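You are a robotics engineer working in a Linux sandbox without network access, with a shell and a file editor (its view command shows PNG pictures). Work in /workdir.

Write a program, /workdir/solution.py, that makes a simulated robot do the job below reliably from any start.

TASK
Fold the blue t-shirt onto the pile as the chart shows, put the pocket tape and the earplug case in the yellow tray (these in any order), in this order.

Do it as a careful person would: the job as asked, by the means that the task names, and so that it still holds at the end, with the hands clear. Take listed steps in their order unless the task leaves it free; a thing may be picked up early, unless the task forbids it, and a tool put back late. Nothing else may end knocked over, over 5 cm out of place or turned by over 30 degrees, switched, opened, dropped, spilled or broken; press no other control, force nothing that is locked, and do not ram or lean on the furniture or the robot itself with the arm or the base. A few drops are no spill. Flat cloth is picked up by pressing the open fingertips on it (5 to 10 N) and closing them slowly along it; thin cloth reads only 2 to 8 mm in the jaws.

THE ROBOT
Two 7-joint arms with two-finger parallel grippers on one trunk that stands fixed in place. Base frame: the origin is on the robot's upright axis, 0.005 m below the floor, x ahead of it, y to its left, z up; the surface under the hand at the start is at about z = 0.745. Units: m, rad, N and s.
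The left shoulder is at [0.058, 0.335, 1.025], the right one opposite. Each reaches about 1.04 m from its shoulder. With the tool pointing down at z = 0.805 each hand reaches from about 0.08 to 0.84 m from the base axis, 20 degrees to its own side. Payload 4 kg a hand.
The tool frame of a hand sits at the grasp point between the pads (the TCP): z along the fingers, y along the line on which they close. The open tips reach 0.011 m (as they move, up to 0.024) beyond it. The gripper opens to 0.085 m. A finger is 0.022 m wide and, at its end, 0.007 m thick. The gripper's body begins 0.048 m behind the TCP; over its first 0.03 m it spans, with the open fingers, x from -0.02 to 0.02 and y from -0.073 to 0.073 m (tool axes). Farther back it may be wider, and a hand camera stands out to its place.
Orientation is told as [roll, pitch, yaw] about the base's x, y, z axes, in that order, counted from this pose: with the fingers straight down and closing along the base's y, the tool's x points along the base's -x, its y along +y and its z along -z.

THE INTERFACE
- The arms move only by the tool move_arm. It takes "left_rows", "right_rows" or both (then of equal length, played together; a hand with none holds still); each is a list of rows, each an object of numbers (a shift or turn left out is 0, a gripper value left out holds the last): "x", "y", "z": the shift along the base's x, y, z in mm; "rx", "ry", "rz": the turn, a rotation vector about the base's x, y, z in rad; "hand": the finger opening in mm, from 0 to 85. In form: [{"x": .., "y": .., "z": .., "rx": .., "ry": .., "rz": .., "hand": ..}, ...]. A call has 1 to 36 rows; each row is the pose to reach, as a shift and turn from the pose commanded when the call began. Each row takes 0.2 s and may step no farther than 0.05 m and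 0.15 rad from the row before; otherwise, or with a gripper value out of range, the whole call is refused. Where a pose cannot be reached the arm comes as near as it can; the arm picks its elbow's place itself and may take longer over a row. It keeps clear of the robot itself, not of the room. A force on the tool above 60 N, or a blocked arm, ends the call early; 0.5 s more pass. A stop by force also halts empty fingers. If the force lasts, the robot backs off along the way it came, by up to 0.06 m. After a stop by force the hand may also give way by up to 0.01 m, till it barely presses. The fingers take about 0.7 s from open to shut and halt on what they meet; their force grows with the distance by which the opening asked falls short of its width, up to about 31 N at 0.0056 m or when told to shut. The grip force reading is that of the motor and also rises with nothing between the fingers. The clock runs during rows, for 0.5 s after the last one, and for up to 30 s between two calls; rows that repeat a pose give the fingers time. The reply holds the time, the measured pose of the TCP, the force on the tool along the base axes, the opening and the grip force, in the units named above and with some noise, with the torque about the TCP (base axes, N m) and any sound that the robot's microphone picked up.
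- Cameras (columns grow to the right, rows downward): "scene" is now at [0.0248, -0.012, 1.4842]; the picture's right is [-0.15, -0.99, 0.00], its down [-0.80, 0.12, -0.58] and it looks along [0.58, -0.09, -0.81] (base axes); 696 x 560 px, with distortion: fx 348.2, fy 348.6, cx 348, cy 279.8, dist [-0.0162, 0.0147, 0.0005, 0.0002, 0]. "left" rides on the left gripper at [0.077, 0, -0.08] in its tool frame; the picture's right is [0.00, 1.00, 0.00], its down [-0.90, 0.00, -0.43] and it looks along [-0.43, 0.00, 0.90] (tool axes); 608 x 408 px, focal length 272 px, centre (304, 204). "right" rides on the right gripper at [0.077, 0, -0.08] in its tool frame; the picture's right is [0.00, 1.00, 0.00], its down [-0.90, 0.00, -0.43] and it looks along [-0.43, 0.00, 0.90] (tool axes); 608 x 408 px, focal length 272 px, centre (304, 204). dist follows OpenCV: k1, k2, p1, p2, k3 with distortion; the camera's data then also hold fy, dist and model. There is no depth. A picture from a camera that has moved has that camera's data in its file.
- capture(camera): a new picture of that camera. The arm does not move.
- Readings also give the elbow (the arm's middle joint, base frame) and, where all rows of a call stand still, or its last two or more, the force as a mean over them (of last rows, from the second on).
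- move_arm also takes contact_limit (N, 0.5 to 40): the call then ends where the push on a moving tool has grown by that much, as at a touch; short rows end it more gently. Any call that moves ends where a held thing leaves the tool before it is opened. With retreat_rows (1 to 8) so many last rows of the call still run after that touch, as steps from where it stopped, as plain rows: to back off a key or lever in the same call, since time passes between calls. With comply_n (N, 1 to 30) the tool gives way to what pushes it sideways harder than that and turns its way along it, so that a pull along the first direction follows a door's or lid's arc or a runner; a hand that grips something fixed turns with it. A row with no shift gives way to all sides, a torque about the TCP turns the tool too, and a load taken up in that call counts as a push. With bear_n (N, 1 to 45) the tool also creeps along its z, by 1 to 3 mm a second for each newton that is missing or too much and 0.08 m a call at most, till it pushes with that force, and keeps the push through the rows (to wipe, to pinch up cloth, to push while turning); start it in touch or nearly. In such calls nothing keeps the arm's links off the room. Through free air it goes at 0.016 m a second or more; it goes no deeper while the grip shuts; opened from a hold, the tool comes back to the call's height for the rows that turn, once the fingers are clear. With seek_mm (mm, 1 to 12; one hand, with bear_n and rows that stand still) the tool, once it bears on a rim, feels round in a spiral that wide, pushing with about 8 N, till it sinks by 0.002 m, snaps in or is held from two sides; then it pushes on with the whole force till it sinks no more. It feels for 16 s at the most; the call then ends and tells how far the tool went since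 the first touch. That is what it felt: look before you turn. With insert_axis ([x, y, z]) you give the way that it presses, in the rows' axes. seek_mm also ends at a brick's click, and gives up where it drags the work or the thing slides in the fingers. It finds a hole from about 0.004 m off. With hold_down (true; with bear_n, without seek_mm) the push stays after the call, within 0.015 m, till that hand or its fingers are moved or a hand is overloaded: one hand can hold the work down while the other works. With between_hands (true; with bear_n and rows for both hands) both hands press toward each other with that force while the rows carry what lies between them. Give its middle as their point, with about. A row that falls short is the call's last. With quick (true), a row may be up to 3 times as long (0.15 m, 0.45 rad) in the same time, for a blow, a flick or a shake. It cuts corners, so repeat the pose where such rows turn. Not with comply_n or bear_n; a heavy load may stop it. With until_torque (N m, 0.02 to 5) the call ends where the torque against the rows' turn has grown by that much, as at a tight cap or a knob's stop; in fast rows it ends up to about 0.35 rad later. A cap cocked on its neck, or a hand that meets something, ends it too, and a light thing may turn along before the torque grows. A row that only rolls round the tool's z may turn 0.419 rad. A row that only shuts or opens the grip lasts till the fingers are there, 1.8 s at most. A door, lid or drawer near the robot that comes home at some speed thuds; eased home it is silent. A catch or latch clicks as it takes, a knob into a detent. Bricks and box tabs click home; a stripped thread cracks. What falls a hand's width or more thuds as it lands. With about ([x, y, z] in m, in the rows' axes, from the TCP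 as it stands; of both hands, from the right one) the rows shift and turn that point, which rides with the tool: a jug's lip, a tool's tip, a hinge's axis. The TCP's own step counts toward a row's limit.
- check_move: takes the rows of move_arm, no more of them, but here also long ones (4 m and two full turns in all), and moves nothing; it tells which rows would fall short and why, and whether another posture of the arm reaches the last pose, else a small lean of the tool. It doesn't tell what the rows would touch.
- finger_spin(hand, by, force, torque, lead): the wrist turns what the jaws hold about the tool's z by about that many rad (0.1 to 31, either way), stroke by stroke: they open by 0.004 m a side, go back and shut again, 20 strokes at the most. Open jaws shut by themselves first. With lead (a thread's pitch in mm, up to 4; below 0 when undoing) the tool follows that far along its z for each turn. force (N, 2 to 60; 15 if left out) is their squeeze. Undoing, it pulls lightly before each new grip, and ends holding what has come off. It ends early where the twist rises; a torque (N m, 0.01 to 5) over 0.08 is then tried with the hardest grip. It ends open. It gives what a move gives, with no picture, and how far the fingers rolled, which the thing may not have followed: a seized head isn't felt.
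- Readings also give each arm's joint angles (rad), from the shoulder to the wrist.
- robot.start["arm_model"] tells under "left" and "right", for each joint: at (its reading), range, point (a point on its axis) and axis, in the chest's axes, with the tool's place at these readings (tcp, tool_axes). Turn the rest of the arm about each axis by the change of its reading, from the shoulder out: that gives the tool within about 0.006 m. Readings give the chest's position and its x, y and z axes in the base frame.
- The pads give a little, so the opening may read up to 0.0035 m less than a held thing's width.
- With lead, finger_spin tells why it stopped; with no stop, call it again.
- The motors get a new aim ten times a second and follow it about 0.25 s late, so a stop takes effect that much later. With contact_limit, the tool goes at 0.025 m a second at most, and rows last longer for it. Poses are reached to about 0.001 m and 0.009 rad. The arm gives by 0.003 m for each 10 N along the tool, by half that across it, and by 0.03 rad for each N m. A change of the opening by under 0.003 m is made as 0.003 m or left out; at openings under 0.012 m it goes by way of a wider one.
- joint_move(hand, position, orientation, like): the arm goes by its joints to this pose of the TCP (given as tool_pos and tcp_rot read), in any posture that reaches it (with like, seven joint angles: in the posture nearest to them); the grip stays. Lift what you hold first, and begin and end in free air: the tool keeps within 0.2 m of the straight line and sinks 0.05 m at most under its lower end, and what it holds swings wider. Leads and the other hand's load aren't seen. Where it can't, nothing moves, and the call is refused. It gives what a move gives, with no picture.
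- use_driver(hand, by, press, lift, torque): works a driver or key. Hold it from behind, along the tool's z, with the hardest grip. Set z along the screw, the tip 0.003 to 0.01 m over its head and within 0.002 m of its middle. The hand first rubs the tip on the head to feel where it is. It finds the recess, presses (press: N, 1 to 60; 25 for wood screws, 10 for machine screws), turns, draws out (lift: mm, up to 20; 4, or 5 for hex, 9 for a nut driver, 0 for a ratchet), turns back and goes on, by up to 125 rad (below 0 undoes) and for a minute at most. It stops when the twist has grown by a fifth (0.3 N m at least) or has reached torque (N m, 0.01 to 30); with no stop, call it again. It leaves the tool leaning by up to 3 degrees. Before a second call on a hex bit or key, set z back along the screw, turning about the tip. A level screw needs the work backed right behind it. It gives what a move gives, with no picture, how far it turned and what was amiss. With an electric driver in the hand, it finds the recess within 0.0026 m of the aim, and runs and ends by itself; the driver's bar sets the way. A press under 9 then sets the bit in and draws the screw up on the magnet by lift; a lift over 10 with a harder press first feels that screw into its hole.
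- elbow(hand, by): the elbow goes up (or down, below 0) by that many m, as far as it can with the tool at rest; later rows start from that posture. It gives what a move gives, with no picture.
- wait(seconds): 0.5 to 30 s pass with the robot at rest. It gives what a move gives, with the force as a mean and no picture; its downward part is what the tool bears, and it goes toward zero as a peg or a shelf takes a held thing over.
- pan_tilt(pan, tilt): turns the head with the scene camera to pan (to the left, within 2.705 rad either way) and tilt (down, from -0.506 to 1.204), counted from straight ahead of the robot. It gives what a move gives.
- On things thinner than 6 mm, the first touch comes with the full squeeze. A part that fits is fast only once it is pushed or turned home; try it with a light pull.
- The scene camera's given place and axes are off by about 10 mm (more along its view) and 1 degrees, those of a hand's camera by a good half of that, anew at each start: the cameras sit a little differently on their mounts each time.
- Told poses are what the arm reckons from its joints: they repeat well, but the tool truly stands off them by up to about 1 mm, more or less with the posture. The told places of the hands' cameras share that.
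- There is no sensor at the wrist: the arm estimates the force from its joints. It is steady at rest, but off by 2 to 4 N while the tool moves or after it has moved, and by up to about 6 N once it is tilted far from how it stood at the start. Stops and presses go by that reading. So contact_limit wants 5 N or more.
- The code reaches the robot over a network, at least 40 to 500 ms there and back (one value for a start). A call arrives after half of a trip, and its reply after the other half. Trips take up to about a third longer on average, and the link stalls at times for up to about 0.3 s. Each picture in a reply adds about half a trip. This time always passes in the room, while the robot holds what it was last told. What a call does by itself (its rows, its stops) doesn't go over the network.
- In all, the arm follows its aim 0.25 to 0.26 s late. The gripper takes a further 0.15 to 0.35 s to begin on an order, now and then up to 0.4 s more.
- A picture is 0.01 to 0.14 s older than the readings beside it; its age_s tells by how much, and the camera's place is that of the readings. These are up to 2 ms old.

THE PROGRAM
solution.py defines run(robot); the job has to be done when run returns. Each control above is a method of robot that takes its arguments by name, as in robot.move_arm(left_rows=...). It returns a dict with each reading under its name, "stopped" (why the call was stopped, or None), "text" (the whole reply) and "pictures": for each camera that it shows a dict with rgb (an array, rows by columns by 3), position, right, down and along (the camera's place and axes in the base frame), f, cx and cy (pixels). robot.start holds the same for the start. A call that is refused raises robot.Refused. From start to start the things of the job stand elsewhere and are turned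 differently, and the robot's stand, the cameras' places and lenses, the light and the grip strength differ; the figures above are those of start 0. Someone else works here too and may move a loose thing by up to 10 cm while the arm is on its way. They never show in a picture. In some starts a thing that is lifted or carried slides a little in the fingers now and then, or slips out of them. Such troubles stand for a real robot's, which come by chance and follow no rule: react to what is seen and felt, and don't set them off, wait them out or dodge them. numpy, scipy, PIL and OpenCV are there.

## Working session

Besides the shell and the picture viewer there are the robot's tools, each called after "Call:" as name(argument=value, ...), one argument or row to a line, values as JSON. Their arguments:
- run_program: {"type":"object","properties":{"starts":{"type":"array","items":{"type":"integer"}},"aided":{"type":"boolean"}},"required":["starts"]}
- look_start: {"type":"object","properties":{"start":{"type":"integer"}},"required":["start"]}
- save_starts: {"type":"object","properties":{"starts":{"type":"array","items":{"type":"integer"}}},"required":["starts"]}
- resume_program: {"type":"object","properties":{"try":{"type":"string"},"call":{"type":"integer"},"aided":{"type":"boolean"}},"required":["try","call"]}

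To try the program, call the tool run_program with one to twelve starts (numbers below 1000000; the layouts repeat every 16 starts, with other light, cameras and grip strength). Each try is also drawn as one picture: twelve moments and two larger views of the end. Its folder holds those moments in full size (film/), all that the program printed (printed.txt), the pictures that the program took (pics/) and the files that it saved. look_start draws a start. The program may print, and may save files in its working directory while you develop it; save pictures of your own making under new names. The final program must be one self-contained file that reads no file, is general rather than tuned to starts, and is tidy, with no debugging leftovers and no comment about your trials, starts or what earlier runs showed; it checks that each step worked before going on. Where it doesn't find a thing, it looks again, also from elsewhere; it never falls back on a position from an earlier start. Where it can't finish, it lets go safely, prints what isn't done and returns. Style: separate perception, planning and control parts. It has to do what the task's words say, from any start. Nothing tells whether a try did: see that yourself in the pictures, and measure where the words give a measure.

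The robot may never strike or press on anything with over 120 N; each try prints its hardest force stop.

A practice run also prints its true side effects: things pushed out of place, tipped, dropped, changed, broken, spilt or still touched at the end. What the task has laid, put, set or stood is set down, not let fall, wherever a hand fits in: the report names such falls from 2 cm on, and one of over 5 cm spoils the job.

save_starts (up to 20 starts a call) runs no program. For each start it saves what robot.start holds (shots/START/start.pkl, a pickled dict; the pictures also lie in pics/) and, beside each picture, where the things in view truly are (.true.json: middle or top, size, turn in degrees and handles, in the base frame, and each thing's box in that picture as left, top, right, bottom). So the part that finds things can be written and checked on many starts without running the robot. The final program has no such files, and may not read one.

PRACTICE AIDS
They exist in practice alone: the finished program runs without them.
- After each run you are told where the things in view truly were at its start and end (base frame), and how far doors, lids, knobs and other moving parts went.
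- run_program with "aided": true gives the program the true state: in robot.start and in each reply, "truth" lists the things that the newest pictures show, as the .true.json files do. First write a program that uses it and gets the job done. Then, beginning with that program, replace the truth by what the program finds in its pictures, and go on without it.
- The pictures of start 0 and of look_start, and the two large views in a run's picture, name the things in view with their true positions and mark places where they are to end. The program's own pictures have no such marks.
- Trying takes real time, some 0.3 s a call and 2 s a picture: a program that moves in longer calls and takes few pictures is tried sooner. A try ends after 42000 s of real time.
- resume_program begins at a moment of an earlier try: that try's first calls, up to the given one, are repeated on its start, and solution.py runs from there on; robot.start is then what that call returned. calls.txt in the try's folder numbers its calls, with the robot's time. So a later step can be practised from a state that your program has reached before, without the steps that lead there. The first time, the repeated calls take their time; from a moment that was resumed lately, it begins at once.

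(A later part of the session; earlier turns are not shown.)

```bash
cd /workdir && wc -l src/*.py && cat src/f_job.py
```

```text
   64 src/a_head.py
  347 src/b_perception.py
  411 src/c_planning.py
  196 src/d_control.py
  137 src/e_scene.py
  367 src/f_job.py
 1522 total

# ======================================================================================
# The job: each step looks, plans, acts and checks
# ======================================================================================

class TrayWork:
    """Handles the tray and the two small things, with the left hand."""

    def __init__(self, arms, scene):
        self.arms, self.scene, self.reach = arms, scene, arms.reach["left"]
        self.tray_home = None

    def make_room(self):
        """Sets the tray and the small things behind the lane in which the shirt is folded."""
        scene, table = self.scene, self.scene.table
        behind = scene.lane()[1] + 0.065
        self.slide_tray(table.point(behind + 0.15, 0.085), [hull(scene.shirt.outline)])
        for thing in sorted((TAPE, CASE), key=lambda t: -table.from_front(scene.boxes[t].middle)):
            self.park(thing, behind)

    def park(self, thing, from_front):
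        scene, table = self.scene, self.scene.table
        for _ in range(5):
            closing = self.pick_up(thing)
            spot = parking_place(scene.boxes[thing], closing, table, from_front, scene.footprints(thing))
            self.put_down(thing, spot.middle, table.away, 0.0)
            if np.linalg.norm(scene.locate(thing).middle - spot.middle) < 0.015:
                return
        raise Unfinished(f"the {thing.name} could not be set aside")

    def fill_tray(self):
        """Brings the tray back to its place and lays the two things in it, one at each end."""
        scene = self.scene
        self.arms.rest("right")
        if self.tray_home is not None:
            scene.locate(TAPE)
            scene.locate(CASE)
            self.slide_tray(self.tray_home)
        for _ in range(8):
            tray = scene.locate(TRAY)
            thing = next((t for t in (TAPE, CASE) if not lies_in_tray(scene.locate(t), tray)), None)
            if thing is None:
                return
            along = tray.along * np.sign(tray.along @ scene.table.away)
            self.pick_up(thing)
            self.put_down(thing, tray.middle + along * (0.034 if thing == CASE else -0.034), left_of(along), TRAY_FLOOR)
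        raise Unfinished(f"the {thing.name} does not come to lie in the tray")

    def pick_up(self, thing):
        """Grips a thing where it lies; gives the line along which the fingers closed."""
        arms, scene = self.arms, self.scene
        for _ in range(5):
            box = scene.locate(thing)
            closing = choose_closing(box, scene.footprints(thing))
            size = np.ptp(box.corners() @ closing)
            grip = Pose(at_height(box.middle, scene.ground + 0.005 - tip_shortening(size)),
                        self.reach.heading_along(box.middle, left_of(closing)), min(OPEN, size + 0.02))
            arms.travel({"left": grip.moved(up=0.05, opening=OPEN)})
            close = find_thing(arms.view("left"), thing, scene.ground, box.middle, 0.1, tolerance=0.6)
            if not close or np.linalg.norm(close.middle - box.middle) > 0.008:
                continue
            grip = grip.moved(closing * ((close.middle - box.middle) @ closing))
            if arms.follow({"left": [grip.moved(up=0.04), grip]}, step=0.005, contact_limit=8):
                arms.set_opening("left", size - 0.012)
                if arms.width("left") > size - 0.009:
                    return closing
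                arms.set_opening("left", grip.opening)
        raise Unfinished(f"the {thing.name} could not be gripped")

    def put_down(self, thing, place, closing, floor):
        """Carries the held thing low to a place and sets it down; if that is blocked, back where it was."""
        arms = self.arms
        start, opening = arms.pose["left"], arms.width("left") + 0.014
        end = replace(start, tip=at_height(place, start.tip[2] + floor),
                      heading=self.reach.heading_along(place, left_of(closing)))
        carried = start.tip[2] + TRAY.height + 0.009
        for goal in (end, start):
            path = [replace(pose, tip=at_height(pose.tip, carried)) for pose in (arms.pose["left"], goal)]
            if not arms.follow({"left": path}, step=0.03):
                break
            arms.touch_down("left", goal.moved(up=-0.002))
            if arms.tip("left")[2] < goal.tip[2] + 0.014:
                break
        arms.set_opening("left", opening)
        self.scene.boxes[thing] = replace(self.scene.boxes[thing], middle=arms.tip("left")[:2])

    def slide_tray(self, target, cloth=()):
        """Slides the tray by its wall to a place, round the other things."""
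        arms, scene = self.arms, self.scene
        for _ in range(6):
            tray = scene.locate(TRAY)
            if np.linalg.norm(tray.middle - target) < 0.012:
                return
            route = sliding_route(tray, target, scene.table, [*scene.footprints(TRAY), *cloth])
            grip = tray_grip(self.reach, tray, route, scene.ground)
            arms.travel({"left": grip.moved(up=0.03)})
            if not arms.follow({"left": [grip]}, step=0.005, contact_limit=8):
                continue
            arms.set_opening("left", 0.0)
            if TRAY_WALL / 3 < arms.width("left") < TRAY_WALL * 2:
                if self.tray_home is None:
                    self.tray_home = tray.middle
                held = arms.pose["left"]
                path = [held.moved(place - tray.middle, 0.002) for place in [tray.middle] + route]
                arms.follow({"left": path + [held.moved(target - tray.middle)]}, step=0.02)
                scene.boxes[TRAY] = replace(tray, middle=tray.middle + (arms.tip("left") - held.tip)[:2])
            arms.set_opening("left", grip.opening)
        raise Unfinished("the tray could not be moved")


class ShirtWork:
    """Folds the shirt as the chart shows and turns it over onto the pile, with both hands."""

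    def __init__(self, arms, scene):
        self.arms, self.scene = arms, scene
        self.pile_home = None

    def fold_near_side(self):
        """The near side goes in; on the way the shirt is drawn toward the robot, into the lane."""
        scene, flat = self.scene, self.scene.shirt
        remaining = flat.sides[1] - (flat.neck() + flat.sides.mean()) / 2 + scene.pile.width / 2 - SAG

        def prepare():
            shirt = scene.shirt
            ends = np.array([shirt.point(along, shirt.sides[1] - remaining) for along in (shirt.bottom, shirt.top)])
            return scene.table.from_front(ends).min() - scene.lane()[0]
        self.fold(NEAR_FOLD, remaining, prepare)

    def fold_far_side(self):
        def prepare():
            self.slide_shirt(margin=0.135, leftmost=0.29, plies=1)
            return 0.0
        self.fold(FAR_FOLD, self.scene.pile.width + 0.006, prepare)

    def fold_hem_up(self):
        """The shirt goes left for the left hand to reach its hem, then right for the right one to reach its collar."""
        scene, strip = self.scene, self.scene.shirt

        def prepare():
            self.slide_shirt(margin=0.003, leftmost=0.39, plies=2)
            return way_into_reach(self.arms.reach["right"], scene.shirt)
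        self.fold(HEM_FOLD, strip.top - (strip.bottom + strip.shoulders() - HEM_SETBACK) / 2, prepare)

    def fold(self, fold, remaining, prepare):
        """Folds an edge in till so much of the shirt remains; a corner left behind is fetched again.

        `prepare` brings the edge within reach and tells how far to draw the shirt by it."""
        scene, edge = self.scene, fold.edge
        for _ in range(5):
            hands = hands_needed(scene.shirt, edge, remaining)
            if not hands:
                if abs(scene.shirt.edge(*edge.outward) - crease_of(scene.shirt, edge, remaining)) > 0.04:
                    break
                return
            draw = max(0.0, prepare()) if len(hands) == 2 else 0.0
            shirt = scene.shirt
            normal, crease = shirt.point(*edge.outward), crease_of(shirt, edge, remaining) + draw
            self.carry_over(fold, hands, normal, crease, normal * draw)
            middle = shirt.middle() + normal * (crease - remaining / 2 - shirt.middle() @ normal)
            scene.measure_shirt(middle, 2 * edge.plies)
        raise Unfinished(f"the {edge.name} could not be folded")

    def carry_over(self, fold, hands, normal, crease, draw):
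        """One try at taking an edge, drawing the shirt by it and laying it beyond the crease."""
        arms = self.arms
        bites, starts = self.pinch(fold.edge, hands)
        if not bites:
            return
        heights = {h: self.scene.ground + fold.landing_plies[h] * PLY for h in hands}
        paths = {h: fold_path(arms.reach[h], starts[h].moved(draw), normal, crease, heights[h] + PLY, fold.roundness)
                 for h in hands}
        if not self.lift(bites, starts, {h: paths[h][fold.drawn_at] for h in hands}, draw):
            return
        paths = {h: path[fold.drawn_at + 1:] for h, path in paths.items()}
        if fold.edge is HEM:
            arms.move({h: path[:-2] for h, path in paths.items()}, step=0.04)
            shifts = self.aim_hem({h: mirrored(bites[h].corner + draw, normal) + 2 * crease * normal for h in hands})
            paths = {h: [pose.moved(shifts[h]) for pose in path[-2:]] for h, path in paths.items()}
        arms.move(paths, step=0.04)
        self.release(bites, {h: mirrored(bites[h].outward, normal) for h in hands}, heights)

    def aim_hem(self, planned):
        """Looks at the shoulders past the carried hem; tells how far each of its corners has to shift."""
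        shirt, wanted = self.scene.shirt, dict(planned)
        for hand, corner in planned.items():
            expected = corner + shirt.up * HEM_SETBACK
            outline = self.scene.close_outline(hand, corner, 2)
            shoulder = corner_near(outline, expected, shirt.point(0.7, HEM.corners[hand][1]), 0.05)
            if shoulder is not None:
                wanted[hand] = corner + shoulder - expected
        return landing_corrections(planned, wanted, shirt.up)

    def pinch(self, edge, hands):
        """Takes the corners of an edge; gives the bites and the poses in which they shut, or nothing."""
        arms, scene = self.arms, self.scene
        wanted = {h: choose_bite(arms.reach[h], scene.shirt, edge, h, scene.ground) for h in hands}
        above = {h: wanted[h].open_pose(arms.reach[h], scene.ground).moved(up=0.06, opening=OPEN) for h in hands}
        if edge.crossed_arms and len(hands) == 2:
            arms.travel({"right": above["right"]}, WIDE_SWIVEL)
            arms.travel({"left": above["left"]})
        else:
            arms.travel(above)
        held, starts, missed = {}, {}, []
        for depth in edge.depths:
            if missed:
                self.lay_back({h: held.pop(h) for h in missed}, starts)
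                arms.move({h: [above[h]] for h in missed})
            bites = {h: scene.refit(h, replace(wanted[h], depth=depth)) for h in hands if h not in held}
            poses = {h: bite and bite.open_pose(arms.reach[h], scene.ground) for h, bite in bites.items()}
            if not all(poses.values()):
                break
            starts.update(self.scoop(bites, poses))
            held.update(bites)
            missed = [h for h, bite in bites.items() if not bite.fills(arms.width(h))]
            if not missed:
                return held, starts
        if held:
            self.lay_back(held, starts)
        return None, None

    def scoop(self, bites, poses):
        """Presses the open fingertips down, shuts them along the table and lifts a little."""
        arms = self.arms
        arms.move({h: [pose.moved(up=up) for up in (0.04, 0.02, 0.01, 0.0)] for h, pose in poses.items()})
        arms.press(bites, 7)
        arms.move({h: bite.closing_path(arms.pose[h]) for h, bite in bites.items()}, bear_n=7)
        shut = {hand: arms.pose[hand] for hand in bites}
        arms.squeeze(bites)
        arms.follow({h: [pose.moved(up=0.015)] for h, pose in shut.items()}, step=0.008)
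        arms.squeeze(bites)
        return shut

    def lift(self, bites, starts, goals, draw):
        """Raises the gripped edge and draws the shirt along; if a corner slips, lays it back and tells so."""
        arms = self.arms
        arrived = arms.follow({h: [goal.moved(-draw), goal] for h, goal in goals.items()}, step=0.035)
        if arrived and all(bite.fills(arms.width(h) * 1.4) for h, bite in bites.items()):
            return True
        hand = next(iter(bites))
        share = np.clip((arms.tip(hand) - starts[hand].tip)[:2] @ draw / (draw @ draw + 1e-9), 0, 1)
        self.lay_back(bites, {h: start.moved(draw * share) for h, start in starts.items()})
        return False

    def lay_back(self, bites, starts):
        self.arms.move({h: [starts[h].moved(up=bite.plies * PLY)] for h, bite in bites.items()}, step=0.02)
        self.release(bites, {h: bite.outward for h, bite in bites.items()},
                     {h: self.scene.ground + STROKE_HEIGHT[bite.plies] for h, bite in bites.items()})

    def release(self, bites, directions, heights):
        arms = self.arms
        arms.move({h: smoothing_path(arms.reach[h], arms.pose[h], directions[h], bite, heights[h])
                   for h, bite in bites.items()}, step=0.02)

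    def slide_shirt(self, margin, leftmost, plies):
        """Draws the shirt left by its collar till that is at y = `leftmost`, or `margin` from the table's end."""
        scene, table = self.scene, self.scene.table
        for tolerance in (0.015, 0.02, 0.03, 0.04):
            shirt = scene.shirt
            distance = min(table.from_left(shirt.collar()) - margin, leftmost - shirt.collar()[1])
            if distance < tolerance:
                return
            spot = shirt.point(shirt.top - 0.045, (shirt.neck() + centroid(shirt.outline) @ shirt.right) / 2)
            self.arms.drag("left", spot, scene.ground + PLY, table.left * distance, 0.06, force=6)
            scene.measure_shirt(shirt.middle() + table.left * distance, plies)
        raise Unfinished("the shirt does not slide")

    def bring_shoulders_into_reach(self):
        """Draws the folded shirt to the right by its crease, if the right hand could only take it at a slant."""
        arms, scene, shirt = self.arms, self.scene, self.scene.shirt
        distance = way_into_reach(arms.reach["right"], shirt)
        if distance > 0.03:
            shift = -scene.table.left * distance
            arms.drag("right", shirt.bottom_middle() + shirt.up * 0.06, scene.ground + 4 * PLY, shift, OPEN, force=6)
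            scene.measure_shirt(shirt.middle() + shift, 4)

    def draw_pile_near(self):
        """Slides the pile next to the folded shirt, where both hands reach it."""
        scene, table = self.scene, self.scene.table
        self.bring_shoulders_into_reach()
        self.arms.rest("left")
        self.pile_home = pile = scene.measure_pile(scene.pile.middle())
        beside, front = table.from_left(scene.shirt.outline).max() + 0.045, max(0.01, scene.lane()[0] - 0.025)
        for tolerance in (0.025, 0.025, 0.035, 0.05):
            shift = table.left * (table.from_left(pile.outline).min() - beside)
            shift -= table.away * (table.from_front(pile.outline).min() - front)
            if np.linalg.norm(shift) < tolerance:
                return
            self.arms.drag("right", pile.middle() + unit(shift) * 0.07, scene.pile_top + 0.002, shift, OPEN, force=8)
            pile = scene.measure_pile(pile.middle() + shift)
        raise Unfinished("the pile does not slide")

    def turn_onto_pile(self):
        """Lifts the shirt by its shoulders, lays it print up on the pile and strokes the shoulders flat."""
        arms, scene, pile = self.arms, self.scene, self.scene.pile
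        outward = {"left": unit(pile.point(1, -0.12)), "right": unit(pile.point(1, 0.12))}
        landing = crease_landing(scene.shirt, pile)
        for _ in range(5):
            bites, starts = self.pinch(SHOULDERS, HANDS)
            if bites:
                paths = {h: turn_over_path(starts[h], scene.shirt, landing, pile.up, scene.pile_top) for h in HANDS}
                if self.lift(bites, starts, {h: paths[h][0] for h in HANDS}, np.zeros(2)):
                    arms.move({h: paths[h][1:] for h in HANDS}, step=0.035)
                    self.release(bites, outward, dict.fromkeys(HANDS, scene.pile_top + 5 * PLY))
                    self.pat_flat()
                    return self.check_stack()
            scene.measure_shirt(scene.shirt.middle(), 4)
            self.bring_shoulders_into_reach()
        raise Unfinished("the folded shirt could not be lifted")

    def pat_flat(self):
        start, *pats = patting_path(self.arms.reach["right"], self.scene.pile, self.scene.pile_top)
        self.arms.rest("left")
        self.arms.travel({"right": start})
        self.arms.follow({"right": pats}, step=0.012)

    def check_stack(self):
        """The shirt has to add next to nothing to the pile's outline and to show its print where the pile did."""
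        scene = self.scene
        pile, pile_print = scene.pile, scene.pile_print
        if overhang(scene.measure_pile(pile.middle(), 4), pile) > 0.025:
            raise Unfinished("the shirt does not lie square on the pile")
        if pile_print is not None:
            if scene.pile_print is None or np.linalg.norm(scene.pile_print - pile_print) > 0.035:
                raise Unfinished("the shirt does not show its print as the pile does")

    def push_pile_back(self):
        """Pushes the pile to where it stood, stretch by stretch, looking at it after each."""
        arms, scene, home = self.arms, self.scene, self.pile_home
        if home is None:
            return
        arms.rest("left")
        middle = scene.pile.middle()
        for tolerance in (0.02,) * 5 + (0.03, 0.04, 0.04):
            pile = scene.measure_pile(middle, 4)
            if np.linalg.norm(home.middle() - pile.middle()) < tolerance and pile.up @ home.up > np.cos(0.4):
                return
            (start, *push), pushed = plan_push(arms.reach["right"], pile, home, scene.ground)
            arms.travel({"right": start.moved(up=0.08)})
            if arms.follow({"right": [start]}, step=0.005, contact_limit=8):
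                arms.follow({"right": push}, step=0.018)
                middle = pushed
        raise Unfinished("the pile is not back in its place")


def attempt(aim, steps, arms, scene):
    """Runs steps in turn; if one fails, sets down what is held and says what is not done."""
    try:
        for step in steps:
            step()
        return True
    except (Unfinished, arms.robot.Refused) as trouble:
        print(f"Not done: {aim}: {trouble}.")
        arms.let_go(scene.ground)
        return False


def run(robot):
    arms = Arms(robot)
    scene = Scene(arms)
    tray, shirt = TrayWork(arms, scene), ShirtWork(arms, scene)
    folding = [tray.make_room, shirt.fold_near_side, shirt.fold_far_side, shirt.fold_hem_up,
               shirt.draw_pile_near, shirt.turn_onto_pile]
    if attempt("folding the shirt and filling the tray", [scene.survey], arms, scene):
        attempt("folding the shirt onto the pile", folding, arms, scene)
        attempt("putting the pile back", [shirt.push_pile_back], arms, scene)
        attempt("putting the tape and the case in the tray", [tray.fill_tray], arms, scene)
    attempt("taking the hands clear", [lambda: arms.rest(*HANDS)], arms, scene)
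```

```bash
cd /workdir && cat src/a_head.py src/c_planning.py src/d_control.py
```

```text
"""Folds a t-shirt onto its pile, then puts the pocket tape and the earplug case in the tray.

Both hands meet only over the front left of the table. So the tray and the small things
are set aside, the shirt is folded there and the pile is drawn next to it; the pile and
the tray go back to their places before the tray is filled.
"""
from dataclasses import dataclass, replace
from itertools import chain

import cv2
import numpy as np
from scipy import ndimage
from scipy.optimize import least_squares
from scipy.spatial.transform import Rotation

HANDS = ("left", "right")
UP = np.array([0.0, 0.0, 1.0])
NOMINAL_GROUND = 0.745


class Unfinished(Exception):
    """A step did not work and cannot be made good."""


def vec(*values):
    return np.array(values, float)


def unit(v):
    return np.asarray(v, float) / np.linalg.norm(v)


def toward(angle):
    """The level unit vector at this bearing."""
    return vec(np.cos(angle), np.sin(angle))


def bearing(v):
    return float(np.arctan2(v[1], v[0]))


def left_of(v):
    return vec(-v[1], v[0])


def wrap(angle, period=2 * np.pi):
    return (angle + period / 2) % period - period / 2


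def at_height(xy, z):
    """Level points, one or many, with a height added."""
    xy = np.asarray(xy, float)[..., :2]
    return np.concatenate([xy, np.full(xy.shape[:-1] + (1,), z)], axis=-1)


def turn(rotvec):
    return Rotation.from_rotvec(rotvec).as_matrix()


def turn_between(first, second):
    """The rotation vector that takes one orientation to another."""
    return Rotation.from_matrix(second @ first.T).as_rotvec()


# ======================================================================================
# Planning: grips, paths and free places, from geometry alone
# ======================================================================================

OPEN = 0.085
TIP_BEYOND_TCP = 0.024
FINGER_WIDTH, FINGER_THICKNESS = 0.022, 0.007
PLY = 0.004
LEAST_GRIP = {1: 0.0007, 2: 0.0017, 4: 0.0067}  # width of the shut jaws, by the plies in them
STROKE_HEIGHT = {1: 0.004, 2: 0.009, 4: 0.036}  # by the plies on the table: a lower stroke drags them
EDGE_GAP = 0.008
MOST_LEAN = 1.0


def tip_shortening(opening):
    """The fingers swing, so open tips reach less far than shut ones."""
    return float(np.interp(opening, [0.0, 0.02, 0.04, 0.06, 0.075, OPEN], [0.0, 0.0006, 0.0025, 0.006, 0.0097, 0.013]))


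@dataclass(frozen=True)
class Pose:
    """A hand by the point between its shut fingertips and the bearing of its camera side.

    The fingers close across the heading. They point down, swung toward the heading by
    `lean` and to the left of it by `tilt`."""
    tip: np.ndarray
    heading: float
    opening: float = OPEN
    lean: float = 0.0
    tilt: float = 0.0

    def axes(self):
        swing = Rotation.from_euler("ZXY", [self.heading, self.tilt, -self.lean])
        return swing.as_matrix() @ np.diag([1.0, -1.0, -1.0])

    def moved(self, by=(0.0, 0.0), up=0.0, **changes):
        return replace(self, tip=self.tip + at_height(by, up), **changes)

    def blend(self, other, share):
        def mix(name):
            return getattr(self, name) + (getattr(other, name) - getattr(self, name)) * share
        return Pose(mix("tip"), mix("heading"), other.opening, mix("lean"), mix("tilt"))


class Reach:
    """What one arm can reach: its wrist stays between two spheres about the shoulder."""

    def __init__(self, model, chest):
        joints = np.array(model["point"]) + chest
        self.shoulder = at_height(joints[0], joints[1][2])
        self.upper_arm, self.forearm = np.linalg.norm(joints[[3, 5]] - joints[[1, 3]], axis=1)
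        self.hand_length = np.linalg.norm(model["tcp"] + chest - joints[5]) + TIP_BEYOND_TCP
        self.longest = self.upper_arm + self.forearm - 0.018
        self.shortest = np.linalg.norm(vec(self.upper_arm, 0) + self.forearm * toward(model["range"][3][1])) + 0.022

    def bearing_of(self, point):
        return bearing(point[:2] - self.shoulder[:2])

    def span(self, tip, axes):
        """From the shoulder to the wrist."""
        return tip - axes[:, 2] * self.hand_length - self.shoulder

    def holds(self, tip, axes):
        return self.shortest <= np.linalg.norm(self.span(tip, axes)) <= self.longest

    def leaning(self, pose):
        """The pose with the least lean that is within reach, or None."""
        poses = (replace(pose, lean=lean) for lean in sorted(np.arange(-0.3, MOST_LEAN, 0.02), key=abs))
        return next((p for p in poses if self.holds(p.tip, p.axes())), None)

    def tool_frame(self, pose):
        """TCP and axes of a pose; the fingers swing in or out as far as the reach demands."""
        axes = pose.axes()
        hinge = unit(np.cross(axes[:, 2], pose.tip - self.shoulder))
        nudge = turn(hinge * 0.004 * np.sign(np.linalg.norm(self.span(pose.tip, axes)) - self.shortest))
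        for _ in range(300):
            if self.holds(pose.tip, axes):
                break
            axes = nudge @ axes
        return pose.tip - axes[:, 2] * TIP_BEYOND_TCP, axes

    def resting(self, pose, height):
        """The pose raised or lowered so that its lowest fingertip corner is at this height."""
        x, y, z = np.abs(self.tool_frame(pose)[1][2])
        below = x * FINGER_WIDTH / 2 + y * (pose.opening / 2 + FINGER_THICKNESS) - z * tip_shortening(pose.opening)
        return replace(pose, tip=at_height(pose.tip, height + below))

    def posture(self, pose, swivel):
        """Joint angles for a pose, with the elbow swung outward from straight up by `swivel`."""
        side, axes = -np.sign(self.shoulder[1]), self.tool_frame(pose)[1]
        span = self.span(pose.tip, axes)
        cosine = (span @ span - self.upper_arm ** 2 - self.forearm ** 2) / (2 * self.upper_arm * self.forearm)
        bend = np.arccos(np.clip(cosine, -1, 1))
        hinge = turn(unit(span) * side * swivel) @ unit(np.cross(UP, span))
        upper = turn(-hinge * bearing(vec(self.upper_arm, 0) + self.forearm * toward(bend))) @ unit(span)
        shoulder = np.column_stack([np.cross(hinge, upper), hinge, upper])
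        wrist = (turn(hinge * bend) @ shoulder).T @ axes @ turn(UP * np.pi)
        first, last = Rotation.from_matrix([shoulder, wrist]).as_euler("ZYZ")
        return vec(*first, bend, *last) * vec(side, 1, -side, 1, -side, 1, -side)

    def rest_pose(self):
        """Out of the way and out of the scene camera's sight."""
        return Pose(at_height(self.shoulder[:2] + vec(0.33, 0.2 * np.sign(self.shoulder[1])), NOMINAL_GROUND + 0.3), 0.0)

    def heading_along(self, point, direction):
        """Of the two headings along a line, the one that faces away from the shoulder."""
        return self.bearing_of(point) + wrap(bearing(direction) - self.bearing_of(point), np.pi)


def viewing_pose(camera, lean):
    """The pose that puts the hand camera here; leaning, it sees all round what is below it."""
    pose = Pose(np.zeros(3), 0.0, lean=lean)
    return replace(pose, tip=camera + pose.axes() @ (UP * TIP_BEYOND_TCP - CAMERA_IN_TOOL))


@dataclass(frozen=True)
class Edge:
    """An edge of the shirt that both hands take, with the depth of each try at a corner.

    Directions are told along and across the shirt."""
    name: str
    outward: tuple
    corners: dict
    plies: int
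    depths: tuple
    lean_cost: float
    crossed_arms: bool = False


NEAR_SIDE = Edge("near side", (0, -1), {"left": (0.27, -1), "right": (-1, -1)},
                 plies=1, depths=(0.026, 0.034, 0.042), lean_cost=3)
FAR_SIDE = Edge("far side", (0, 1), {"left": (0.27, 1), "right": (-1, 1)},
                plies=1, depths=(0.028, 0.036, 0.044), lean_cost=3)
HEM = Edge("hem", (-1, 0), {"left": (-1, -1), "right": (-1, 1)},
           plies=2, depths=(0.03, 0.038, 0.046), lean_cost=12, crossed_arms=True)
SHOULDERS = Edge("shoulders", (1, 0), {"left": (0.7, 1), "right": (0.7, -1)},
                 plies=4, depths=(0.104,), lean_cost=12)


@dataclass(frozen=True)
class Fold:
    """How an edge is carried over: the roundness of its arch, the station on it at which the
    shirt is drawn along, and the plies that lie under each hand at the end."""
    edge: Edge
    roundness: float
    drawn_at: int
    landing_plies: dict


NEAR_FOLD = Fold(NEAR_SIDE, roundness=1.45, drawn_at=2, landing_plies={"left": 2, "right": 2})
FAR_FOLD = Fold(FAR_SIDE, roundness=1.45, drawn_at=2, landing_plies={"left": 3, "right": 2})
HEM_FOLD = Fold(HEM, roundness=1.25, drawn_at=0, landing_plies={"left": 4, "right": 4})
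SAG = 0.009  # what the near fold loses because its edge hangs slack while it is drawn
HEM_SETBACK = 0.064  # behind the shoulders: the hem creeps forward when the shirt is turned over


@dataclass(frozen=True)
class Bite:
    """A grip on the cloth's edge next to a corner.

    One finger stands on the cloth at `anchor`; the other comes from beyond the edge, from
    the side `outward`, and turns a strip of width `depth` up between the pads."""
    corner: np.ndarray
    corner_points: np.ndarray
    outward: np.ndarray
    depth: float
    plies: int
    anchor: np.ndarray = None

    def fitted(self, outline, within=0.07):
        """This bite placed on an outline, or None if the corner is not there."""
        corner, sideways = corner_near(outline, self.corner, self.corner_points, within), left_of(self.outward)
        if corner is None:
            return None
        near = outline[np.linalg.norm(outline - corner, axis=1) < within]
        out, side = (near - corner) @ self.outward, (near - corner) @ sideways
        stretch = FINGER_WIDTH + 0.007 * self.plies
        span = np.clip(side[out > -self.depth], -stretch, stretch)
        middle = (span.min() + span.max()) / 2
        edge = out[np.abs(side - middle) < 0.012].max()
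        return replace(self, corner=corner, anchor=corner + sideways * middle + self.outward * (edge - self.depth))

    def tilt(self, heading, opening):
        """The tilt at which the outer finger touches the table while the inner one stands on the cloth."""
        slope = (0.002 + 0.002 * self.plies) / (max(opening, 0.02) + FINGER_THICKNESS)
        return np.sign(left_of(toward(heading)) @ -self.outward) * slope

    def run_in(self):
        """How far the outer finger has to slide under the edge before the inner one is over its place."""
        return max(0.0, self.depth + EDGE_GAP - OPEN)

    def open_pose(self, reach, ground):
        """The open hand just over the edge, the inner finger raised for a run-in; None if that is out of reach."""
        opening = min(OPEN, self.depth + EDGE_GAP)
        middle = self.anchor + self.outward * (opening / 2 + self.run_in())
        heading = reach.heading_along(middle, left_of(self.outward))
        tilt = self.tilt(heading, opening) * (4 if self.run_in() else 1)
        pose = reach.leaning(Pose(at_height(middle, ground + self.plies * PLY), heading, opening, tilt=tilt))
        if pose is None:
            return None
        to_heel = toward(heading) * np.clip(0.025 * pose.lean, -0.009, 0.009)
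        return reach.resting(pose.moved(to_heel), ground + 0.002)

    def closing_path(self, start):
        """Shuts the hand slowly; the inner finger stays where it stands and the outer one on the table."""
        path = []
        if self.run_in():
            path = [start.moved(-self.outward * self.run_in() * share) for share in (1 / 3, 2 / 3, 1)]
            tilt = self.tilt(start.heading, OPEN)
            start = path[-1].moved(up=-abs(start.tilt - tilt) * (OPEN / 2 + FINGER_THICKNESS), tilt=tilt)
            path += [start] * 2
        gaps = [*np.arange(start.opening, 0.012, -0.006)[1:], 0.0, 0.0]
        return path + [start.moved(-self.outward * (start.opening - max(gap, self.plies * PLY)) / 2, opening=gap,
                                   tilt=self.tilt(start.heading, gap)) for gap in gaps]

    def fills(self, width):
        """Whether shut jaws of this width hold all the plies."""
        return width > LEAST_GRIP[self.plies]


def choose_bite(reach, shirt, edge, hand, ground):
    """A bite as square to the edge as the reach allows: turned round the corner, the hand can lean."""
    corner_points = unit(shirt.point(*edge.corners[hand]))
    corner, options = farthest(shirt.outline, corner_points), []
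    spare_reach = toward(reach.bearing_of(corner)) * 0.015
    for swing in np.radians(np.arange(-55, 56, 5)):
        outward = toward(bearing(shirt.point(*edge.outward)) + swing)
        if outward @ corner_points > 0.55:
            bite = Bite(corner, corner_points, outward, edge.depths[0], edge.plies).fitted(shirt.outline)
            pose = bite and bite.open_pose(reach, ground)
            if pose:
                at_limit = replace(bite, anchor=bite.anchor + spare_reach).open_pose(reach, ground) is None
                options.append(((at_limit, swing ** 2 + edge.lean_cost * pose.lean ** 2), bite))
    if not options:
        raise Unfinished(f"a corner of the {edge.name} is out of reach")
    return min(options, key=lambda option: option[0])[1]


def way_into_reach(reach, shirt):
    """How far the shirt has to go to the right for the right hand to take it by the near shoulder."""
    ahead, aside = farthest(shirt.outline, shirt.point(*SHOULDERS.corners["right"])) - reach.shoulder[:2]
    return aside - np.sqrt(max(0.0, 0.63 ** 2 - ahead ** 2))


def crease_of(shirt, edge, remaining):
    """Where, counted toward an edge, the crease lies that leaves so much of the shirt."""
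    return remaining - shirt.edge(-edge.outward[0], -edge.outward[1])


def hands_needed(shirt, edge, remaining):
    """The hands whose corners of an edge still lie beyond its crease."""
    crease = crease_of(shirt, edge, remaining)
    corners = {hand: farthest(shirt.outline, shirt.point(*edge.corners[hand])) for hand in HANDS}
    hands = [hand for hand in HANDS if corners[hand] @ shirt.point(*edge.outward) > crease + 0.04]
    same_corner = np.linalg.norm(corners["left"] - corners["right"]) < 0.15
    return hands[-1:] if same_corner else hands


def mirrored(vector, normal):
    return vector - 2 * (vector @ normal) * normal


def arch(angle, roundness):
    """A point on an arch of unit size, between a gable (roundness 1) and a half circle (2)."""
    c, s = np.cos(angle), abs(np.sin(angle))
    return vec(c, s) / (abs(c) ** roundness + s ** roundness) ** (1 / roundness)


def fold_path(reach, start, normal, crease, height, roundness):
    """Carries a gripped edge over the crease; the hand turns and leans as the edge does on its way."""
    half = (crease - start.tip[:2] @ normal) * normal
    edge = toward(start.heading)
    path = [start.moved(up=0.022)]
    for share in np.linspace(0, 1, 17)[1:]:
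        back, high = arch(np.pi * share, roundness)
        rise = high * (np.linalg.norm(half) - 0.004) + share * (height - start.tip[2])
        turned = turn(at_height(-left_of(normal), 0) * np.pi * share) @ at_height(edge, 0)
        path.append(start.moved(half * (1 - back), rise, heading=start.heading + wrap(bearing(turned) - start.heading),
< truncated lines 343-375 >
...length
    stations = [(crease, 0.8 * length, ground + 0.4 * length, 0.0),
                (crease, 0.5 * length, ground + 0.85 * length, 0.1),
                (crease, 0.2 * length, hanging + 0.03, 0.4),
                (landing, 0.05, hanging + 0.03, 1.0),
                (landing, 0.05, hanging - 0.03, 1.0)]
    for angle in np.linspace(np.pi / 2, 0, 9):
        laid, high = arch(angle, 1.6)
        stations.append((landing, -laid * (length - 0.035 * high), pile_top + 0.022 + high * (length - 0.055), 1.0))
    path = []
    for foot, along, height, share in stations:
        up = toward(bearing(bundle.up) + swing * share)
        path.append(replace(start, tip=at_height(foot + up * along - left_of(up) * across, height),
                            heading=start.heading + swing * share, tilt=0.0))
    return path


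def patting_path(reach, pile, pile_top):
    """The open fingertips pat the shirt where it is thickest: over the sleeves and at the crease."""
    path = []
    for spot in ((0.04, 0.0), (0.0, -0.05), (0.0, 0.05), (-0.05, 0.06), (-0.05, -0.06), (-0.15, -0.07), (-0.15, 0.07)):
        pose = Pose(at_height(pile.middle() + pile.point(*spot), pile_top), bearing(pile.up))
        pat = reach.resting(pose, pile_top + 3.5 * PLY)
        path += [pat.moved(up=0.04), pat, pat.moved(up=0.04)]
    return path


def plan_push(reach, pile, home, ground):
    """One stretch of the pile's way home: the hand's poses, and where the pile's middle will be.

    Two fingertips push its foot on a line through its middle, so that it turns only with the hand."""
    way = home.middle() - pile.middle()
    inward, depth = max((pile.right, pile.width), (pile.up, pile.length), key=lambda side: side[0] @ way)
    slant = np.clip(wrap(bearing(way) - bearing(inward)), -0.5, 0.5)
    direction = toward(bearing(inward) + slant)
    distance = np.clip(way @ direction, 0.001, 0.19)
    swing = np.clip(wrap(bearing(home.up) - bearing(pile.up)), -0.7 * distance, 0.7 * distance)
    aside = -depth / 2 * np.tan(slant) - 0.014 * swing / distance

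    def pose(share, gap):
        heading = bearing(inward) + swing * share
        spot = pile.middle() + direction * distance * share
        spot += left_of(toward(heading)) * aside - toward(heading) * (depth / 2 + gap)
        return reach.resting(Pose(at_height(spot, ground), heading, 0.08, lean=0.22), ground + 0.003)
    return [pose(0, 0.04), pose(0, 0.008), pose(1, 0.008), pose(1, 0.04)], pile.middle() + direction * distance


def gap_between(first, second):
    """The least distance between two convex footprints; below zero if they overlap."""
    edges = np.vstack([np.roll(shape, 1, axis=0) - shape for shape in (first, second)])
    normals = np.array([left_of(unit(edge)) for edge in edges]).T
    a, b = first @ normals, second @ normals
    return max((a.min(axis=0) - b.max(axis=0)).max(), (b.min(axis=0) - a.max(axis=0)).max())


def finger_room(box, closing):
    """The footprint of the open fingers round a small thing."""
    return Box(box.middle, closing, np.ptp(box.corners() @ closing) + 0.055, 0.028).corners()


def choose_closing(box, obstacles):
    """The line to close on: across the thing's width, unless the other way is clearly freer."""
    def room(closing):
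        return min([0.012] + [gap_between(finger_room(box, closing), o) for o in obstacles])
    across = left_of(box.along)
    return box.along if room(box.along) > room(across) + 0.002 else across


def tray_grip(reach, tray, route, ground):
    """The hand astride the tray's left wall, leaning enough to reach all along the route."""
    heading = reach.heading_along(tray.middle, tray.along)
    wall = tray.middle + left_of(toward(heading)) * (TRAY.width - TRAY_WALL) / 2 - toward(heading) * 0.04
    grip = Pose(at_height(wall, ground + 0.012), heading, 0.028)
    poses = [reach.leaning(grip.moved(place - tray.middle)) for place in [tray.middle] + route]
    if not all(poses):
        raise Unfinished("the tray is out of reach")
    return reach.resting(replace(grip, lean=max(pose.lean for pose in poses)), ground + 0.01)


def sliding_route(box, target, table, obstacles):
    """The way to slide a thing, straight or with one bend, that keeps best clear of the others."""
    back = max(table.from_front(box.middle), table.from_front(target))
    routes = [[target]] + [[table.point(back, left), target] for left in np.arange(0.1, 0.3, 0.01)]

    def room(route):
        shapes = [box.corners() + place - box.middle for place in [box.middle] + route]
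        return min([0.025] + [gap_between(hull(a, b), o) for a, b in zip(shapes, shapes[1:]) for o in obstacles])
    return max(routes, key=room)


def parking_place(box, closing, table, from_front, obstacles):
    """A free spot for a small thing on a line across the table, as near its left edge as can be."""
    along = table.away if abs(box.along @ closing) > 0.7 else table.left
    spots = [replace(box, middle=table.point(from_front, left), along=along) for left in np.arange(0.04, 0.13, 0.003)]

    def room(spot):
        shape = hull(spot.corners(), finger_room(spot, table.away))
        return min([0.008] + [gap_between(shape, o) for o in obstacles])
    return max(spots, key=room)


# ======================================================================================
# Control: moving the hands, touching and looking
# ======================================================================================

POINTING_DOWN = np.diag([-1.0, 1.0, -1.0])
ROWS_PER_CALL = 36
SWIVEL, WIDE_SWIVEL = 0.6, 1.4
CLEAR_HEIGHT = NOMINAL_GROUND + 0.105


class Arms:
    """Drives the robot through poses and keeps its latest readings."""

    def __init__(self, robot):
        self.robot = robot
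        self.reading = start = robot.start
        self.reach = {h: Reach(start["arm_model"][h], vec(*start["chest position"])) for h in HANDS}
        self.mount = {h: find_mount(start["pictures"][h]) for h in HANDS}
        self.pose = {h: Pose(self.tip(h), bearing(self.frame(h)[1][:, 0])) for h in HANDS}

    def frame(self, hand):
        axes = Rotation.from_euler("xyz", self.reading[hand + "_tcp_rot"]).as_matrix() @ POINTING_DOWN
        return vec(*self.reading[hand + "_tool_pos"]), axes

    def tip(self, hand):
        tcp, axes = self.frame(hand)
        return tcp + axes[:, 2] * TIP_BEYOND_TCP

    def width(self, hand):
        return self.reading[hand + "_width"]

    def view(self, camera):
        return View(self.robot.capture(camera=camera)["pictures"][camera], self.mount.get(camera))

    def turn_head(self, pan):
        self.reading = self.robot.pan_tilt(pan=pan, tilt=0.95)

    def swing_to(self, hand, pose, swivel=SWIVEL):
        """Goes by the joints to a pose in free air; tells whether there was a way."""
        reach = self.reach[hand]
        tcp, axes = reach.tool_frame(pose)
        angles = Rotation.from_matrix(axes @ POINTING_DOWN).as_euler("xyz")
        try:
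            self.reading = self.robot.joint_move(hand=hand, position=tcp.tolist(), orientation=angles.tolist(),
                                                 like=reach.posture(pose, swivel).tolist())
        except self.robot.Refused:
            return False
        self.pose[hand] = replace(pose, tip=self.tip(hand), opening=self.pose[hand].opening)
        return not self.reading["stopped"]

    def posture_error(self, hand, swivel):
        wanted = self.reach[hand].posture(self.pose[hand], swivel)
        return np.abs(wanted - self.reading[hand + "_joint angles"]).max()

    def play(self, rows, **options):
        """Runs rows of poses till a call stops or falls short; gives the rows that are left."""
        while rows:
            part, hands = rows[:ROWS_PER_CALL], list(rows[0])
            shifts = {hand + "_rows": [self.row(hand, poses[hand]) for poses in part] for hand in hands}
            self.reading = self.robot.move_arm(**shifts, **options)
            misses = [max(np.linalg.norm(poses[h].tip - self.tip(h)) for h in hands) for poses in part]
            arrived = not self.reading["stopped"] and misses[-1] < (0.03 if "bear_n" in options else 0.012)
            reached = len(part) - 1 - (0 if arrived else int(np.argmin(misses[::-1])))
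            self.pose.update({hand: replace(part[reached][hand], tip=self.tip(hand)) for hand in hands})
            if not arrived:
                return rows[reached:]
            rows = rows[ROWS_PER_CALL:]
        return []

    def follow(self, paths, step=0.045, **options):
        """Moves hands together through their poses; tells whether they got to the end."""
        return not self.play(self.subdivided(paths, step), **options)

    def move(self, paths, step=0.045, **options):
        """Moves hands to the end of their paths, even if one loses what it holds on the way."""
        rows = self.subdivided(paths, step)
        for _ in range(3):
            rows = self.play(rows, **options)
            if not rows:
                return
            if "left the tool" not in (self.reading["stopped"] or ""):
                break
        raise Unfinished(f"a move fell short ({self.reading['stopped'] or 'out of reach'})")

    def subdivided(self, paths, step):
        """The paths cut into rows that neither step nor turn too far."""
        rows, last = [], {hand: self.pose[hand] for hand in paths}
        for goals in zip(*paths.values()):
            goals = {hand: self.unwound(hand, last[hand], goal) for hand, goal in zip(paths, goals)}
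            count = 1
            while True:
                part = [{h: last[h].blend(goals[h], k / count) for h in paths} for k in range(count + 1)]
                stride = max(self.stride(h, [poses[h] for poses in part], step) for h in paths)
                if stride <= 1:
                    break
                count = max(count + 1, int(count * stride))
            rows, last = rows + part[1:], goals
        return rows

    def unwound(self, hand, last, goal):
        """The goal with its heading counted on from the last one, not passing the wrist's stop."""
        swing = wrap(goal.heading - last.heading)
        if abs(swing) > 1.2:
            before, after = (self.reach[hand].bearing_of(pose.tip) for pose in (last, goal))
            swing = after + wrap(goal.heading - after) - before - wrap(last.heading - before)
        return replace(goal, heading=last.heading + swing)

    def stride(self, hand, poses, step):
        frames = [self.reach[hand].tool_frame(pose) for pose in poses]
        return max(max(np.linalg.norm(b[0] - a[0]) / step, np.linalg.norm(turn_between(a[1], b[1])) / 0.125)
                   for a, b in zip(frames, frames[1:]))

    def row(self, hand, pose):
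        (tcp, axes), (goal, goal_axes) = self.frame(hand), self.reach[hand].tool_frame(pose)
        values = [*(goal - tcp) * 1000, *turn_between(axes, goal_axes), pose.opening * 1000]
        return dict(zip(("x", "y", "z", "rx", "ry", "rz", "hand"), map(float, values)))

    def travel(self, goals, swivel=SWIVEL):
        """Takes empty hands to their goals, over all that is on the table and with the elbows outward."""
        def raised(pose):
            return pose.moved(up=max(0.0, CLEAR_HEIGHT - pose.tip[2]))
        arrived = self.follow({h: [raised(self.pose[h]), raised(goal)] for h, goal in goals.items()})
        astray = [h for h in goals if not arrived or self.posture_error(h, swivel) > 0.6]
        for _ in range(2):
            astray = [h for h in astray if not self.swing_to(h, raised(goals[h]), swivel)]
        for hand in astray:
            if not arrived or self.posture_error(hand, swivel) > 1.5:
                self.start_afresh(hand, raised(goals[hand]), swivel)
        if not arrived or any(goal.tip[2] < CLEAR_HEIGHT for goal in goals.values()):
            self.move({hand: [raised(goal), goal] for hand, goal in goals.items()})

    def start_afresh(self, hand, goal, swivel):
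        """Unwinds a twisted arm at its rest pose and comes from there."""
        rest = self.reach[hand].rest_pose()
        self.follow({hand: [rest]})
        self.swing_to(hand, rest)
        self.follow({hand: [goal]})
        self.swing_to(hand, goal, swivel)

    def rest(self, *hands):
        self.travel({hand: self.reach[hand].rest_pose() for hand in hands})

    def touch_down(self, hand, goal):
        """Goes gently down to a pose; gives the height of a touch on the way, once it is felt twice."""
        touched = np.inf
        while not self.follow({hand: [goal]}, step=0.004, contact_limit=6):
            if touched - self.tip(hand)[2] < 0.003:
                return touched
            touched = self.tip(hand)[2]
        return None

    def feel_surface(self, hand, spot, expected):
        """The height of the surface at a spot, felt with the shut fingertips."""
        start = Pose(at_height(spot, expected + 0.04), 0.0, 0.0)
        self.travel({hand: start})
        height = self.touch_down(hand, start.moved(up=-0.085))
        if height is None:
            raise Unfinished("there is no surface where one was seen")
        return height

    def press(self, hands, force):
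        """Bears down with the fingertips till what is under them gives no more."""
        for _ in range(4):
            before = {hand: self.pose[hand] for hand in hands}
            self.move({hand: [pose] * 3 for hand, pose in before.items()}, bear_n=force)
            if all(pose.tip[2] - self.tip(hand)[2] < 0.0035 for hand, pose in before.items()):
                return

    def drag(self, hand, spot, height, shift, opening, force):
        """Slides cloth along by pressing two fingertips on it."""
        reach = self.reach[hand]
        pose = Pose(at_height(spot, height), reach.heading_along(spot, shift), opening)
        self.travel({hand: reach.resting(pose, height + 0.002)})
        self.press([hand], force)
        self.move({hand: [self.pose[hand].moved(shift)]}, step=0.018, bear_n=force)

    def squeeze(self, hands):
        """Shuts the fingers anew till they grip hard: on soft cloth they may halt early."""
        for eased in (0.0035, 0.0065, 0.0035):
            weak = [hand for hand in hands if self.reading[hand + "_grip_force"] < 15]
            if weak:
                self.follow({h: [replace(self.pose[h], opening=gap) for gap in (eased, 0.0)] for h in weak})

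    def set_opening(self, hand, opening):
        self.follow({hand: [replace(self.pose[hand], opening=opening)] * 2})

    def let_go(self, ground):
        """Lowers what the hands hold till it rests, and opens them."""
        hands = [h for h in HANDS if self.reading[h + "_grip_force"] > 3 and self.width(h) > LEAST_GRIP[1]]
        if hands:
            lowered = {h: [self.reach[h].resting(self.pose[h], ground + 0.005)] for h in hands}
            self.follow(lowered, step=0.01, contact_limit=6)
        for hand in hands:
            self.set_opening(hand, min(OPEN, self.width(hand) + 0.025))
```

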